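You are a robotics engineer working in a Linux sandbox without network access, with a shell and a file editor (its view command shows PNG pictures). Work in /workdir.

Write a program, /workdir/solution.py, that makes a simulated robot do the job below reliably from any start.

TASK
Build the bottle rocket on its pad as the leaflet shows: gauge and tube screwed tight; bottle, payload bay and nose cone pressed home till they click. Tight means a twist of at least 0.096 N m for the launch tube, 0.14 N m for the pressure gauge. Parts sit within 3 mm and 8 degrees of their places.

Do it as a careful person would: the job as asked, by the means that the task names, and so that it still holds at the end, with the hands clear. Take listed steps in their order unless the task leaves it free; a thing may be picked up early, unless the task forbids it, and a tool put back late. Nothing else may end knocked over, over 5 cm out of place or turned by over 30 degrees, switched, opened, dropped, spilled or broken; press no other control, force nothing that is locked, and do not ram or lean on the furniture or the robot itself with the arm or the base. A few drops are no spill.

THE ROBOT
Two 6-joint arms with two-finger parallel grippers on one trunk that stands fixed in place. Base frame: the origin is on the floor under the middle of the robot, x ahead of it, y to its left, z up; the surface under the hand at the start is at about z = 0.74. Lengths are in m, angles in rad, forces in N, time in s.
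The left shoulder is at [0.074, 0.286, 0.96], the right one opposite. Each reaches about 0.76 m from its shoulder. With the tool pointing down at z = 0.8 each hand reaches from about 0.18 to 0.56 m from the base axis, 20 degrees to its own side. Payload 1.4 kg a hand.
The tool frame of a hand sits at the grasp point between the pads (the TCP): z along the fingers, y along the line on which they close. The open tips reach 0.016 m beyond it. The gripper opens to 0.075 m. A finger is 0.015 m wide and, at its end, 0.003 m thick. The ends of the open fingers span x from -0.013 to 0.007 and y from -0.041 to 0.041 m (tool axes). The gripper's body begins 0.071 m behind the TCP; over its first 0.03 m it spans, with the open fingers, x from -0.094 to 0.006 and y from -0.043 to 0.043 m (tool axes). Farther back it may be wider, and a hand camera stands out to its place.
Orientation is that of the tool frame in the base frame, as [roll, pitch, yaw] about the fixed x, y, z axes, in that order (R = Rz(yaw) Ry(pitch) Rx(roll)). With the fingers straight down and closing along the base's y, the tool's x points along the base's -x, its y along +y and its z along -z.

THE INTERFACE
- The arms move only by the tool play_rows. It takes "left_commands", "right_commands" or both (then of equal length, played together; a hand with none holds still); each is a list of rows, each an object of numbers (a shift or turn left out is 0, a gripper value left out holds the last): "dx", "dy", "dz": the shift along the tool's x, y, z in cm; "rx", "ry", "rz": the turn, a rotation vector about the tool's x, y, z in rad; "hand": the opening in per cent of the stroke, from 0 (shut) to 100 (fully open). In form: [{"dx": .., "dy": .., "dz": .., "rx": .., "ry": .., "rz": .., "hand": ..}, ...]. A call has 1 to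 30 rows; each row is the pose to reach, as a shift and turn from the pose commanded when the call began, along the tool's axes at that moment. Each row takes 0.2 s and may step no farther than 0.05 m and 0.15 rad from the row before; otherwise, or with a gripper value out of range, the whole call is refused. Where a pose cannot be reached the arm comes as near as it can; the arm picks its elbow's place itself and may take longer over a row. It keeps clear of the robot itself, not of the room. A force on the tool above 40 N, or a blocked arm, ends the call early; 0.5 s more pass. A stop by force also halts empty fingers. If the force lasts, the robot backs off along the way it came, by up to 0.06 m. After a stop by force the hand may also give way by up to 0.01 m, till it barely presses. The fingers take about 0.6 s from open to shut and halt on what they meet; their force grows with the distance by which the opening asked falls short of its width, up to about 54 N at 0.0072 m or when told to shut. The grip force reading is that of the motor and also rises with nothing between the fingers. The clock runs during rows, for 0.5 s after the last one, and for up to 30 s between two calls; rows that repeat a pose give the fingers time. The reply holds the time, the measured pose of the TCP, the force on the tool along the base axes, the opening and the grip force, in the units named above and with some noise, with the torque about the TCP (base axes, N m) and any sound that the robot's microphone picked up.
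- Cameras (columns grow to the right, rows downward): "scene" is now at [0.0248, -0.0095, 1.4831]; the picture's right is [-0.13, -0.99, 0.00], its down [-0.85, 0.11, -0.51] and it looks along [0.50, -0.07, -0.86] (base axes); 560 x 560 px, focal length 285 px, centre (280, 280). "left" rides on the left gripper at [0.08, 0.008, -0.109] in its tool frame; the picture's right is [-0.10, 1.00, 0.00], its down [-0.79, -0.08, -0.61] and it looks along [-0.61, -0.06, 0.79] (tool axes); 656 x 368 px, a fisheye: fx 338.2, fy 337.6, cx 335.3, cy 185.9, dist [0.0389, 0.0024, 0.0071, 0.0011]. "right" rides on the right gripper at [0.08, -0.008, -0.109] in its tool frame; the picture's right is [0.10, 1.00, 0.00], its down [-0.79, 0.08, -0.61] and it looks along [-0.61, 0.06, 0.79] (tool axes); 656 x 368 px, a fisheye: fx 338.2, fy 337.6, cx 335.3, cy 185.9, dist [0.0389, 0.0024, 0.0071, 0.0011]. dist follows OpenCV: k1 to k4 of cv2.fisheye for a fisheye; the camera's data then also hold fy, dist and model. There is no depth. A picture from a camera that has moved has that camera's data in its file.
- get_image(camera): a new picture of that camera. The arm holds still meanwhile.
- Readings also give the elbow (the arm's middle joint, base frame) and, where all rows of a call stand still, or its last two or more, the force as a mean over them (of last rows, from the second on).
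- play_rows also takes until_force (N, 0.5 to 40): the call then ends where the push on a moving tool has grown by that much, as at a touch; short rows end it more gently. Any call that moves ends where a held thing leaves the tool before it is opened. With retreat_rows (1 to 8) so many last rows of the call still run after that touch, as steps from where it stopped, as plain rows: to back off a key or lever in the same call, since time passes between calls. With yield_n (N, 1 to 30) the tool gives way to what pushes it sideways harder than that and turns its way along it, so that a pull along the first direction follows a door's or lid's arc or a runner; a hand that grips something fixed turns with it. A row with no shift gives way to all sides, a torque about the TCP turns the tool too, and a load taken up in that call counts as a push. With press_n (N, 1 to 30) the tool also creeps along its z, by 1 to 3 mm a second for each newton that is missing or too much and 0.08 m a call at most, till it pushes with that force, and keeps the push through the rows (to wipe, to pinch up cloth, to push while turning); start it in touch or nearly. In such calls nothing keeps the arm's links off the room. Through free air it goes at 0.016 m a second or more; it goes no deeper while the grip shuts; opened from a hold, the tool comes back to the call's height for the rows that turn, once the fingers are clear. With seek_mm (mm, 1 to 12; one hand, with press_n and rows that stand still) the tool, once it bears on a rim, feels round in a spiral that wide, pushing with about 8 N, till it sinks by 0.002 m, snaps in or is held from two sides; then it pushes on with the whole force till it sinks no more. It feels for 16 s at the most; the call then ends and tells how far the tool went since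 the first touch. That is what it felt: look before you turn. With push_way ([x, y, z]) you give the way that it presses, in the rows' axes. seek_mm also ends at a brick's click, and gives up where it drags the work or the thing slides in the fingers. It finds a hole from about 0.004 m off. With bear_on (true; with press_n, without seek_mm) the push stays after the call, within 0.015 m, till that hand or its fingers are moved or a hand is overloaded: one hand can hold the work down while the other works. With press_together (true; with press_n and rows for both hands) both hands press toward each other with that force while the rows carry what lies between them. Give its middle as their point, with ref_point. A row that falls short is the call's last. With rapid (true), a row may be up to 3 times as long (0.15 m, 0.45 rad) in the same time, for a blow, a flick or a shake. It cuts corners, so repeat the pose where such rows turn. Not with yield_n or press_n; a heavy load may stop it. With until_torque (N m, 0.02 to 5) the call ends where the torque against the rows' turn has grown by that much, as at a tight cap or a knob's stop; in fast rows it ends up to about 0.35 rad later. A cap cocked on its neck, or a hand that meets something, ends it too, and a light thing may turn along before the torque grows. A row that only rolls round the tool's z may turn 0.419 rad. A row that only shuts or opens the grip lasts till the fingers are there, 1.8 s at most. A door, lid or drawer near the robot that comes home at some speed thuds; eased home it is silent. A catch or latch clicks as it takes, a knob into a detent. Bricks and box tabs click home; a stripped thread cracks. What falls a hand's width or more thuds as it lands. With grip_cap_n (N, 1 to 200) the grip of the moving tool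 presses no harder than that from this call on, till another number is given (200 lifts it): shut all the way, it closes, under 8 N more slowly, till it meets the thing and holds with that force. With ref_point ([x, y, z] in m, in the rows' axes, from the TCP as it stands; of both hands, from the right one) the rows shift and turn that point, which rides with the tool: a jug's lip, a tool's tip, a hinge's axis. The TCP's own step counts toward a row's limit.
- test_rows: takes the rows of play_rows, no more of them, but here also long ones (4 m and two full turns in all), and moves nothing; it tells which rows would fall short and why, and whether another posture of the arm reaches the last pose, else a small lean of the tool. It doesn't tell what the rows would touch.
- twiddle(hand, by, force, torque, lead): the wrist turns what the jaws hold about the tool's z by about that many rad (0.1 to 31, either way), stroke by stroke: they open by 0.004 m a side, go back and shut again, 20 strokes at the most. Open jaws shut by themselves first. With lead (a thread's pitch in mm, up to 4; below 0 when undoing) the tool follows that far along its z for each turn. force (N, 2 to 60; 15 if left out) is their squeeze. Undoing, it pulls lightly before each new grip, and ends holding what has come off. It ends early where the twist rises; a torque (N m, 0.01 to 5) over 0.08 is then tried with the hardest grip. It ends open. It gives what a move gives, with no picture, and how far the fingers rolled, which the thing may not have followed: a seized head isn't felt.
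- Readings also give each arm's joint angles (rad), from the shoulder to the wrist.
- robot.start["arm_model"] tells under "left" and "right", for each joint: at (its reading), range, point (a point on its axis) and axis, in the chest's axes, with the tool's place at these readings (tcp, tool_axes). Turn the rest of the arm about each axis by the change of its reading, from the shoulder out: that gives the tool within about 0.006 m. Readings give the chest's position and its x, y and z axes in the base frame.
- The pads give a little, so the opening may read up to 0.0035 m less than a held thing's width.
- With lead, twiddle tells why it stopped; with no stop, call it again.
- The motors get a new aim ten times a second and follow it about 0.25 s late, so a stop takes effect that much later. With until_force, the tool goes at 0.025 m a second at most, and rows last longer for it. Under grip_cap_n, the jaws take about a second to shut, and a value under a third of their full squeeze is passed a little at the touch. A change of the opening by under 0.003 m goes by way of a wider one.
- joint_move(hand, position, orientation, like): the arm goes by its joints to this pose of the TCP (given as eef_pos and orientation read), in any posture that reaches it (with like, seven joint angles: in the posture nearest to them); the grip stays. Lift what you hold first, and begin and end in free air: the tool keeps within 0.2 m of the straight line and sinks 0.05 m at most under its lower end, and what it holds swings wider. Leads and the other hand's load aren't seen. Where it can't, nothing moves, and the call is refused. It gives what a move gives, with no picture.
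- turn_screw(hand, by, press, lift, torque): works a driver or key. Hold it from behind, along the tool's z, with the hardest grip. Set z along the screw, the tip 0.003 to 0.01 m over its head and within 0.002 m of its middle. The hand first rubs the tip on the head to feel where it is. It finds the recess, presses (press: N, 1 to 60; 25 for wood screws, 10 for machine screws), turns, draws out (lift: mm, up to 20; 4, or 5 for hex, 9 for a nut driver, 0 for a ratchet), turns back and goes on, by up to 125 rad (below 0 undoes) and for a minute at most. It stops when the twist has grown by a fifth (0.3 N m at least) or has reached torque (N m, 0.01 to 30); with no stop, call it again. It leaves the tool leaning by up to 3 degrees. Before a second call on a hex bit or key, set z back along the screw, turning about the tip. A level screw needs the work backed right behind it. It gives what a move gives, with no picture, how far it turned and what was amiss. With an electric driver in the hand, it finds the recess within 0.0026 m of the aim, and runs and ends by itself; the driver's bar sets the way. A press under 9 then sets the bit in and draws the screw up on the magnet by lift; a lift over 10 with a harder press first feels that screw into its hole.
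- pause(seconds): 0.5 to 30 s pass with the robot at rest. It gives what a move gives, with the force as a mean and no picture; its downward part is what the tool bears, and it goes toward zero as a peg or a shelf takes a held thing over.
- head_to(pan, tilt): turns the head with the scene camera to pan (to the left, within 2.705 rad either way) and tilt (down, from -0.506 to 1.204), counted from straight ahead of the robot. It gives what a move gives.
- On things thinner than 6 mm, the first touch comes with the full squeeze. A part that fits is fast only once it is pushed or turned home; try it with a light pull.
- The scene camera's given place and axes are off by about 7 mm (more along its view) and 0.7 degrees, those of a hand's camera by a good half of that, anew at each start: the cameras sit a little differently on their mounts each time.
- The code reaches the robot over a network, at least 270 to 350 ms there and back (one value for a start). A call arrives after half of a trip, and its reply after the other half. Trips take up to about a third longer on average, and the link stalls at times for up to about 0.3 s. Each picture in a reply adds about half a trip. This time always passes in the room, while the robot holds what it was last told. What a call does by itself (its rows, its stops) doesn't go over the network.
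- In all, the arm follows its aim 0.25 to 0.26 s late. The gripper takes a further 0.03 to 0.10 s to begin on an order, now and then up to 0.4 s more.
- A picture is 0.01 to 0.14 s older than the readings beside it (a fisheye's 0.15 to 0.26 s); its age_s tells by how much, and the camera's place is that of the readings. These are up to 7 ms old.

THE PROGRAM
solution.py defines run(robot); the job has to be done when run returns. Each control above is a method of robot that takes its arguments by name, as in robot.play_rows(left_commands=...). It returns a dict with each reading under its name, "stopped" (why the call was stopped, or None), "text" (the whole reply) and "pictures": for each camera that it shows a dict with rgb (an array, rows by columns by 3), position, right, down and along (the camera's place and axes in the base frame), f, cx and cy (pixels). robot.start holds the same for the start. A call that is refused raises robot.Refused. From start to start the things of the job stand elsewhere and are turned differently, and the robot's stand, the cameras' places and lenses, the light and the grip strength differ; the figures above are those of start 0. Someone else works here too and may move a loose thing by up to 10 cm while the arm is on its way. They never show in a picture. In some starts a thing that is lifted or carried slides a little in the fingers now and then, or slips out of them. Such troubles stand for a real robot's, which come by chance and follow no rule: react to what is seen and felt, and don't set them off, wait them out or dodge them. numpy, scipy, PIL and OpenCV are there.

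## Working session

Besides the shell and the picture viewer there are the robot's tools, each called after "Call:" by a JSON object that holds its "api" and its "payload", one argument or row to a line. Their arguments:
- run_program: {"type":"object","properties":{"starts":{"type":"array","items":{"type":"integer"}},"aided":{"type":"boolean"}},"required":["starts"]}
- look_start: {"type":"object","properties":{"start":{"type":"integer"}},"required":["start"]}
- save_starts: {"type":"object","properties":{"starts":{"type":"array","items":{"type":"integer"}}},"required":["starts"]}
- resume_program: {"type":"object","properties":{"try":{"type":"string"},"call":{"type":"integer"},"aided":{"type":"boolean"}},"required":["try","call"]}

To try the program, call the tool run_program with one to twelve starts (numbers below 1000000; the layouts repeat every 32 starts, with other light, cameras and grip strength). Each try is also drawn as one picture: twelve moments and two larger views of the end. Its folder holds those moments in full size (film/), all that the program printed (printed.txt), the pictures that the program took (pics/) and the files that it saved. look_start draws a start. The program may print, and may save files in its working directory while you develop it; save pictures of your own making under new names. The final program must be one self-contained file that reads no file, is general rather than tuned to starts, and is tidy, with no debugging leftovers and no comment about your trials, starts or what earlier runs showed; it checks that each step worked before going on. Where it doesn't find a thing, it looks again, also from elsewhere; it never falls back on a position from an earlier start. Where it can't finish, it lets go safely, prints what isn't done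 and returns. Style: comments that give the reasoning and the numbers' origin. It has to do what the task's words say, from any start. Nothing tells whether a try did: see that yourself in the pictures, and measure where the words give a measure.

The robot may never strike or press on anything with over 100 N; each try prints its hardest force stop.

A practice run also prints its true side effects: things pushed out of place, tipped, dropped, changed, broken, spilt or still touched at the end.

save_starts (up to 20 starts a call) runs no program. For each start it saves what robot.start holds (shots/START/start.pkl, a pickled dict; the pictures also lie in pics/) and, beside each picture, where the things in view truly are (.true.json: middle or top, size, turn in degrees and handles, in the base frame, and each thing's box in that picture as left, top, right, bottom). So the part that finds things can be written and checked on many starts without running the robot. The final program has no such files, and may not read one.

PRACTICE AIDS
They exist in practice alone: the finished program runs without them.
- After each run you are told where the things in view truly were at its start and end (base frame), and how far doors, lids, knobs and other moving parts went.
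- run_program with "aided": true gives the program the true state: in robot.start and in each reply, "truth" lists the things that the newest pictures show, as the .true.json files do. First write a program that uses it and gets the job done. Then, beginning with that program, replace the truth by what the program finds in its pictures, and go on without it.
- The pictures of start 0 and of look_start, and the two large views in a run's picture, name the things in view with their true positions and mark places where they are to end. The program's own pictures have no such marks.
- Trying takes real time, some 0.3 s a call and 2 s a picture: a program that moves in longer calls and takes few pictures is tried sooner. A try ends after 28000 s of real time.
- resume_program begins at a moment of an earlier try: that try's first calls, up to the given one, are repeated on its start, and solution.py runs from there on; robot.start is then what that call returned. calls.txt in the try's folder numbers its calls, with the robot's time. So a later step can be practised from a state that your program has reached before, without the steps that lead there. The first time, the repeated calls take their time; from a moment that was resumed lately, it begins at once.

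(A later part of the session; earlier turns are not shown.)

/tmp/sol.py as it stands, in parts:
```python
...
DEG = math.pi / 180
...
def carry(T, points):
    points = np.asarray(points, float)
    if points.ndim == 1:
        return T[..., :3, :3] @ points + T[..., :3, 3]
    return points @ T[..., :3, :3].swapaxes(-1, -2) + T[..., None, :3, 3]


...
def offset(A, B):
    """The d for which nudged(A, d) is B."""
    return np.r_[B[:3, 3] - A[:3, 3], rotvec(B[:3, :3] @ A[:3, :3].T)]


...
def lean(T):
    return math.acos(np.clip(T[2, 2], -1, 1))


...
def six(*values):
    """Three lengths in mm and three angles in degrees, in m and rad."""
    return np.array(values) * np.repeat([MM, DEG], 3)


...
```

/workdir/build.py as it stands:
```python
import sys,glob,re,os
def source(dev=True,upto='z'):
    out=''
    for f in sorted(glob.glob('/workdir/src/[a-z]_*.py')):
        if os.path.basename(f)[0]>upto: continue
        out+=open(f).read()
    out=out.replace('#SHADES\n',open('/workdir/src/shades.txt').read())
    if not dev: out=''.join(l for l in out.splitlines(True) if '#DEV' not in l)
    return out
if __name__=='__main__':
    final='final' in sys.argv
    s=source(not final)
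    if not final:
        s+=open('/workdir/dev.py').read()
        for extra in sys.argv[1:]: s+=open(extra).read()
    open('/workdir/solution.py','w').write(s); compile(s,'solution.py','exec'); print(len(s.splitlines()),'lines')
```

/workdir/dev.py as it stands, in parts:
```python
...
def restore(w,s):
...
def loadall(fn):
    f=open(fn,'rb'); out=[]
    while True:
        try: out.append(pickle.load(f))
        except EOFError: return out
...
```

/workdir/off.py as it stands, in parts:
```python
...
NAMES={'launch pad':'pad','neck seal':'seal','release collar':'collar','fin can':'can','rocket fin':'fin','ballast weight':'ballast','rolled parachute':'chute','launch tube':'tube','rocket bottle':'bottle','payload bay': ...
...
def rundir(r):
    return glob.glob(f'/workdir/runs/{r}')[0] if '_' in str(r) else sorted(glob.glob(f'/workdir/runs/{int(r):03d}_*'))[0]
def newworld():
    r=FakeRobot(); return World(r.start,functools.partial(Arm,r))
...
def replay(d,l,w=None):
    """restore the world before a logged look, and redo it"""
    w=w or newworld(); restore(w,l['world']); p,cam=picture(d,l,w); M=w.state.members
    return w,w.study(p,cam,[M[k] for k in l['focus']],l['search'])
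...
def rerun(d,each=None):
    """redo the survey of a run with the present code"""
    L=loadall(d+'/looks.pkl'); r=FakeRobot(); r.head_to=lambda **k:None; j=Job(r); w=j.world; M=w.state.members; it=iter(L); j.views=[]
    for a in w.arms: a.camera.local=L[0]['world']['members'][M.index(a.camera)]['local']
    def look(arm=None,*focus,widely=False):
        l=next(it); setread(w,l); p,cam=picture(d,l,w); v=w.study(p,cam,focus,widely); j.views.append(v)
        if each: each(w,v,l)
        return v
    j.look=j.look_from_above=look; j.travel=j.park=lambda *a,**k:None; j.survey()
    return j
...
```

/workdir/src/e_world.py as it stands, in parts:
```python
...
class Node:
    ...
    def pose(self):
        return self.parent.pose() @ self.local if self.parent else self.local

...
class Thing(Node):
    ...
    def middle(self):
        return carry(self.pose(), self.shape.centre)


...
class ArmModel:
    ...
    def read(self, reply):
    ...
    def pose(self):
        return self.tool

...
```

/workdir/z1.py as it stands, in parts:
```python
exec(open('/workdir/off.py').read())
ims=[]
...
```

```bash
cd /workdir; export OMP_NUM_THREADS=1 OPENBLAS_NUM_THREADS=1; python3 build.py >/dev/null; sed -n 345,450p src/g_sight.py; sed -n 108,189p src/e_world.py; cat > z2.py <<'E'
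exec(open('/workdir/off.py').read())
d=rundir(sys.argv[1]); a,b=map(int,sys.argv[2:4]); kind=sys.argv[4]
for l in loadall(d+'/looks.pkl'):
    if a<=l['n']<=b:
        w=newworld(); restore(w,l['world']); t=w.parts[kind]; c=[x for x in l['truth'] if NAMES.get(x['name'])==kind]
        def s(w):
            t=w.parts[kind]; A=t.parent if t.parent in w.arms else w.arms[0]
            return f"e{(t.middle()-c[0]['centre'])*1e3 if c else ''} t{lean(t.pose())/DEG:.0f}/{c and c[0]['tilt']} arm{offset(A.reading,A.tool)/six(*[1]*6)} loc{carry(t.local,t.shape.centre)*1e3}"
        s0=s(w); w,v=replay(d,l); print(l['n'],v.camera.parent.name[0],s0,'\n   >>',s(w),{k.kind:round(float(x),2) for k,x in w.scores.items()})
E
python3 z2.py 061_start206 137 161 tube
```

```text
        """The pad is light, and may be dragged by a centimetre or two. Its colour hardly tells of that,
        as most of it still covers the same place; its edges do."""

        def support():
            return view.support(pad, self.bodies(view.camera))

        def refit():
            pad.blur(six(15, 15, 0, 0, 0, 7))
            self.fit(view, self.group(pad), {}, 0.025 * view.scale(pad.middle()) * 0.6 ** np.arange(3))
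            return support().mean()

        before = support()
        if len(before) > 130 and before.mean() < 0.1:    # that many samples take in more than one side
            self.pad_note = before.mean(), self.merit(refit) #DEV
            if self.merit(refit) > max(before.mean(), 0.05) + 0.2:
                note('  pad refit %.2f %.2f' % self.pad_note) #DEV
                refit()

    def mind_the_grooves(self, view, can):
        """The rails' edges lie so close together that the fit can settle on the wrong ones. The groove
        down each rail is unmistakable: it is darker than the lips on both sides of it."""
        turns = np.arange(-30, 31) * 0.5 * DEG
        bodies, T = self.bodies(view.camera), can.pose()
        facing = unit(carry(inv(T), view.camera.place()) * [1, 1, 0])
        spots = np.array([(x, y, z) for z in range(16, 51, 3) for x, y in ((36.5, 0), (38, -5.3), (38, 5.3))]) * MM
        darker, count = np.zeros((2, len(turns)))
        for rail in (rail for rail in RAILS if rail[:3, 0] @ facing > 0.6):
            uv = view.project(carry(spun(T, turns + heading(rail[:3, 0])), spots))
            bare = (view.shows(uv, 2) & (view.like(COLOURS.index('red'), uv) < 0.5)
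                    & (view.cast(bodies, uv)[1] == [owner for _, _, owner in bodies].index(can)))
            light = np.log(cv2.remap(view.rgb, np.float32(uv), None, cv2.INTER_LINEAR).sum(-1) + 24)
            light, bare = light.reshape(len(turns), -1, 3), bare.reshape(len(turns), -1, 3).all(-1)
            darker += ((light[..., 1:].min(-1) - light[..., 0]) * bare).sum(1)
            count += bare.sum(1)
        darker /= np.maximum(count, 8)
        turn = turns[darker.argmax()]
        if darker.max() > max(0.55, 2 * darker[len(turns) // 2]) and abs(turn) > 2.2 * DEG and lean(can.local) < COCKED:
            note('  grooves %.1f %.2f' % (turn / DEG, darker.max())) #DEV
            self.anchor(can, can.parent, spun(can.local, turn), six(0.5, 0.5, 0.6, 0.5, 0.5, 1), [view])

    @staticmethod
    def patches(view, bodies, colours, height, half):
        """The pixels of up to three patches of these colours that no known body accounts for."""
        cell = max(0.004, half / 4)
        xy = grid(np.subtract(*AREA) - 0.03, (np.add(AREA[1], 0.03) * 2 / cell).astype(int), cell)
        uv = view.project(np.dstack([xy, np.full(xy.shape[:2], TABLE + height)]))
        like = np.max([view.like(COLOURS.index(c), uv) for c in colours], 0) * view.shows(uv)
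        likely = like > 0.3
        like[likely] -= view.like(view.cast(bodies, uv[likely])[3], uv[likely])
        like = np.float32(np.maximum(like, 0) * likely)
        inner, outer = (cv2.GaussianBlur(like, (0, 0), k * half / cell) for k in (0.55, 1.5))
        contrast = inner - outer
        peaks = (contrast >= cv2.dilate(contrast, np.ones((7, 7)))) & (contrast > 0.08)
        return uv[peaks][np.argsort(-contrast[peaks])[:3]]

    def fit(self, view, nodes, hints, coarse=()):
        """Update the filter with the nodes' edges, seeking them ever fewer pixels from where they should be."""
        if not nodes:
            return
        state, total, samples = self.state, np.zeros(len(self.state.P)), {}
        for reach in (0, *(round(pixels) for pixels in coarse if pixels > 8), 8, 5, 3, 2, 2):
            if reach >= 8 or reach == 3:
                samples = view.outlines(nodes, self.bodies(view.camera))
            H, b, camera = np.zeros_like(state.P), np.zeros_like(total), view.camera.jacobian()
            for node in nodes:
                A, g = self.evidence(view, node, samples.get(node), hints.get(node), reach)
                J = node.jacobian() - camera
                H += J.T @ A @ J
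                b += J.T @ g
            P = np.linalg.solve(np.eye(len(H)) + state.P @ H, state.P)
            step = P @ (b + H @ total) - total
            state.correct(step)
            total += step
        state.P = (P + P.T) / 2

    @staticmethod
    def evidence(view, node, samples, hint, reach):
        """What the picture says of a node's twist against the camera: information matrix and vector."""
        T = node.pose()
        A, g = np.zeros((6, 6)), np.zeros(6)
        if samples and len(samples[0]) > 5:
            edges, colours, side = samples
            X, uv, normal, _ = view.edge_places(T, edges)
            miss, quality = view.find_edges(uv, normal, colours, reach)
            noise = 0.3 * reach
            weight = quality / (1 + (miss / noise) ** 2) ** 1.5 / noise ** 2
            # Blur makes an outline seem up to 0.4 pixels too wide or narrow all round.
            rows = np.c_[view.slopes(X, normal), side]
            A, g = rows.T * weight @ rows, rows.T @ (weight * miss)
            share = A[:6, 6] / (A[6, 6] + 0.4 ** -2)
            A, g = A[:6, :6] - np.outer(share, A[6, :6]), g[:6] - share * g[6]
        if hint:
            X = carry(T, hint[0])
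            rows = view.slopes(np.array([X, X]), np.eye(2))
            miss = hint[1] - view.project(X)
            doubt = 1 + (reach > 0) * miss @ np.linalg.solve(hint[2], miss) / 2
            weighted = np.linalg.solve(hint[2] * doubt, rows)
            A, g = A + rows.T @ weighted, g + weighted.T @ miss
        # However many edges agree, the model's own errors set a floor to what they can tell.
        X = carry(T, node.shape.centre)
        ray = X - view.camera.place()
        across, turn = 0.15 * MM + 0.3 / view.scale(X), 0.1 * DEG + 0.2 * MM / node.shape.radius
        along = across + norm(ray) * (0.002 + 0.25 * MM / node.shape.radius)
        floor = pose_twists(X, onto(UP, ray)) * [across, across, along, *[turn] * 3]
        damp = np.linalg.inv(np.eye(6) + A @ floor @ floor.T)
        return damp @ A, damp @ g

class ArmModel:
    """Where an arm truly is, given its readings.

    The readings are off by an offset in each joint, by the joints' give under the arm's weight,
    by a shift and tilt of the mount, and by a small rest that changes from posture to posture."""

    TYPICAL = np.r_[np.zeros(6), 0, 0, 0.01, 0.008, np.zeros(4), -0.018, np.zeros(6)]
    DRIFT = six(0.7, 0.7, 0.7, 0.08, 0.08, 0.08)
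    SPREAD = np.r_[0.015, 0.015, 0.02, 0.04, 0.04, 0.025, 0.001, 0.0015, 0.006, 0.008,
                   0.004, 0.004, 0.005, 0.004, 0.007, DRIFT]

    def __init__(self, state, name, start):
        self.state, self.name, self.side = state, name, 1 if name == 'left' else -1
        self.errors = self.TYPICAL.copy()
        self.at = state.enrol(self, self.SPREAD)
        self.q = None
        self.read(start)
        self.fingers = [Finger(self, side) for side in (-1, 1)]
        self.camera = Node(state, self, inv(self.reading) @ camera_pose(start['pictures'][name]),
                           six(3, 2.5, 4, 0.3, 0.3, 0.3))

    def read(self, reply):
        position, angles, self.gap, self.force, self.moment = (
            np.array(reply[f'{self.name}_{key}'])
            for key in ('eef_pos', 'orientation', 'finger_gap', 'wrist_force', 'moment'))
        self.reading = frame(position, Rotation.from_euler('xyz', angles).as_matrix())
        q = inverse(self.side, self.reading)
        if self.q is not None:
            rest = slice(self.at.stop - 6, self.at.stop)
            keep = math.exp(-norm(q - self.q) / 0.4)
            self.errors[-6:] *= keep
            self.state.P[rest] *= keep
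            self.state.P[:, rest] *= keep
            self.state.P[rest, rest] += np.diag(self.DRIFT ** 2 * (1 - keep ** 2))
        self.q = q
        self.correct(0)

    def correct(self, step):
        self.errors = self.errors + step
        R = rot([*self.errors[13:15], 0])
        self.mount = frame(shoulder(self.side) - R @ shoulder(self.side) + self.errors[10:13], R)
        self.points, self.axes, self.tool = self.chain(self.q)

    def bend(self, q):
        bend = np.zeros_like(q) + self.errors[:6]
        bend[..., 1:5] += self.errors[6:10] * weight_torques(q)
        return bend

    def chain(self, q):
        """As forward(), but what is true when the joints read q."""
        points, axes, tool = forward(self.side, q + self.bend(q))
        return (carry(self.mount, points), axes @ self.mount[:3, :3].T,
                nudged(self.mount @ tool, self.errors[-6:]))

    def solve(self, T):
        """What the joints have to read for the tool to be truly at T."""
        q = inverse(self.side, inv(self.mount) @ nudged(T, -self.errors[-6:]))
        return q - self.bend(q - self.bend(q))

    def pose(self):
        return self.tool

    def jacobian(self):
        J = np.zeros((6, len(self.state.P)))
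        joints = twists(self.axes, self.points)
        J[:, self.at] = np.hstack([joints, joints[:, 1:5] * weight_torques(self.q),
                                   pose_twists(self.points[0])[:, :5],
                                   pose_twists(self.tool[:3, 3])])
        return J

    def bodies(self, camera):
        """What of this arm may hide things from a camera."""
        links = [(LINK, frame(a, onto(UP, b - a))) for a, b in zip(self.points[1:3], self.points[2:4])]
        case = [] if camera is self.camera else [(CAMERA_CASE, self.tool)]
        return ([(shape, T, None) for shape, T in links + case + [(PALM, self.tool)]]
                + [(finger.shape, finger.pose(), finger) for finger in self.fingers])


def camera_pose(picture):
    return frame(picture['position'], Rotation.from_matrix(
        np.array([picture[axis] for axis in ('right', 'down', 'along')]).T).as_matrix())
137 l e[13.  -8.7  1.1] t0/0 arm[ -4.9 -11.6  23.6  -2.7  -5.3   0.5] loc[-49.7  -0.6  54.1] 
   >> e[13.2 -8.9  1.1] t0/0 arm[ -5.  -10.   24.1  -2.6  -5.4   0.6] loc[-49.8  -0.6  54.1] {'tube': 0.43}
143 l e[13.2 -8.9  1.1] t0/0 arm[ -5.3 -10.6  23.9  -2.5  -5.4   0.6] loc[-49.8  -0.6  54.1] 
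   >> e[13.5 -9.1  1.1] t0/0 arm[-5.4 -9.7 23.9 -2.4 -5.5  0.6] loc[-49.9  -0.6  54.1] {'stand': 0.4, 'tube': 0.35}
150 l e[11.8 -9.2  2. ] t0/1 arm[ -5.2 -10.2  23.9  -2.4  -5.5   0.6] loc[26.   0.  18.6] 
   >> e[  8.2 -10.   10.3] t6/1 arm[ -5.2 -10.3  23.9  -2.4  -5.5   0.6] loc[19.  -0.8 13. ] {'tube': 0.42}
152 l e[ 18.8 -26.2  45. ] t1/10 arm[ -6.8 -14.3  20.   -4.3  -4.5   0.6] loc[19.  -0.8 13. ] 
   >> e[ 18.3 -26.1  44.8] t1/10 arm[ -6.8 -14.3  19.8  -4.3  -4.5   0.6] loc[19.2 -0.7 12.5] {'bay': 0.0, 'seal': 0.15, 'tube': 0.13}
156 l e[ -1.9 -11.7   9. ] t5/11 arm[ -5.8 -14.9  18.5  -4.2  -4.6   0.5] loc[19.2 -0.7 12.5] 
   >> e[ -3.6 -10.   10.5] t5/11 arm[ -7.2 -13.4  19.8  -4.2  -4.7   0.6] loc[19.2 -0.6 12.1] {'stand': 0.97, 'bay': 0.51, 'seal': 0.96, 'bottle': 0.93, 'tube': 0.16, 'socket': 0.16}
157 r e[ -3.6 -10.   10.5] t5/11 arm[ -7.2 -13.4  19.8  -4.2  -4.7   0.6] loc[19.2 -0.6 12.1] 
   >> e[-3.6 -9.9 10.6] t5/11 arm[ -7.2 -13.3  19.9  -4.2  -4.7   0.6] loc[19.2 -0.6 12.1] {'pad': 0.77, 'stand': 0.9, 'can': 0.99, 'seal': 0.78, 'socket': 0.7, 'tube': -0.17}
160 l e[-2.  -6.2 11.6] t2/7 arm[ -8.3 -12.6  21.1  -4.2  -4.5   0.6] loc[19.2 -0.6 12.1] 
   >> e[-0.3 -5.8 10.7] t2/7 arm[ -6.8 -12.3  20.2  -4.1  -4.6   0.7] loc[19.2 -0.6 12.2] {'stand': 1.0, 'bay': 0.53, 'seal': 0.89, 'tube': 0.18}
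161 r e[-0.3 -5.8 10.7] t2/7 arm[ -6.8 -12.3  20.2  -4.1  -4.6   0.7] loc[19.2 -0.6 12.2] 
   >> e[ 0.  -5.8 10.6] t2/7 arm[ -6.7 -12.3  20.2  -4.1  -4.6   0.6] loc[19.1 -0.6 12.5] {'pad': 0.76, 'stand': 0.92, 'can': 0.96, 'seal': 0.82, 'socket': 0.62, 'tube': -0.06}
```

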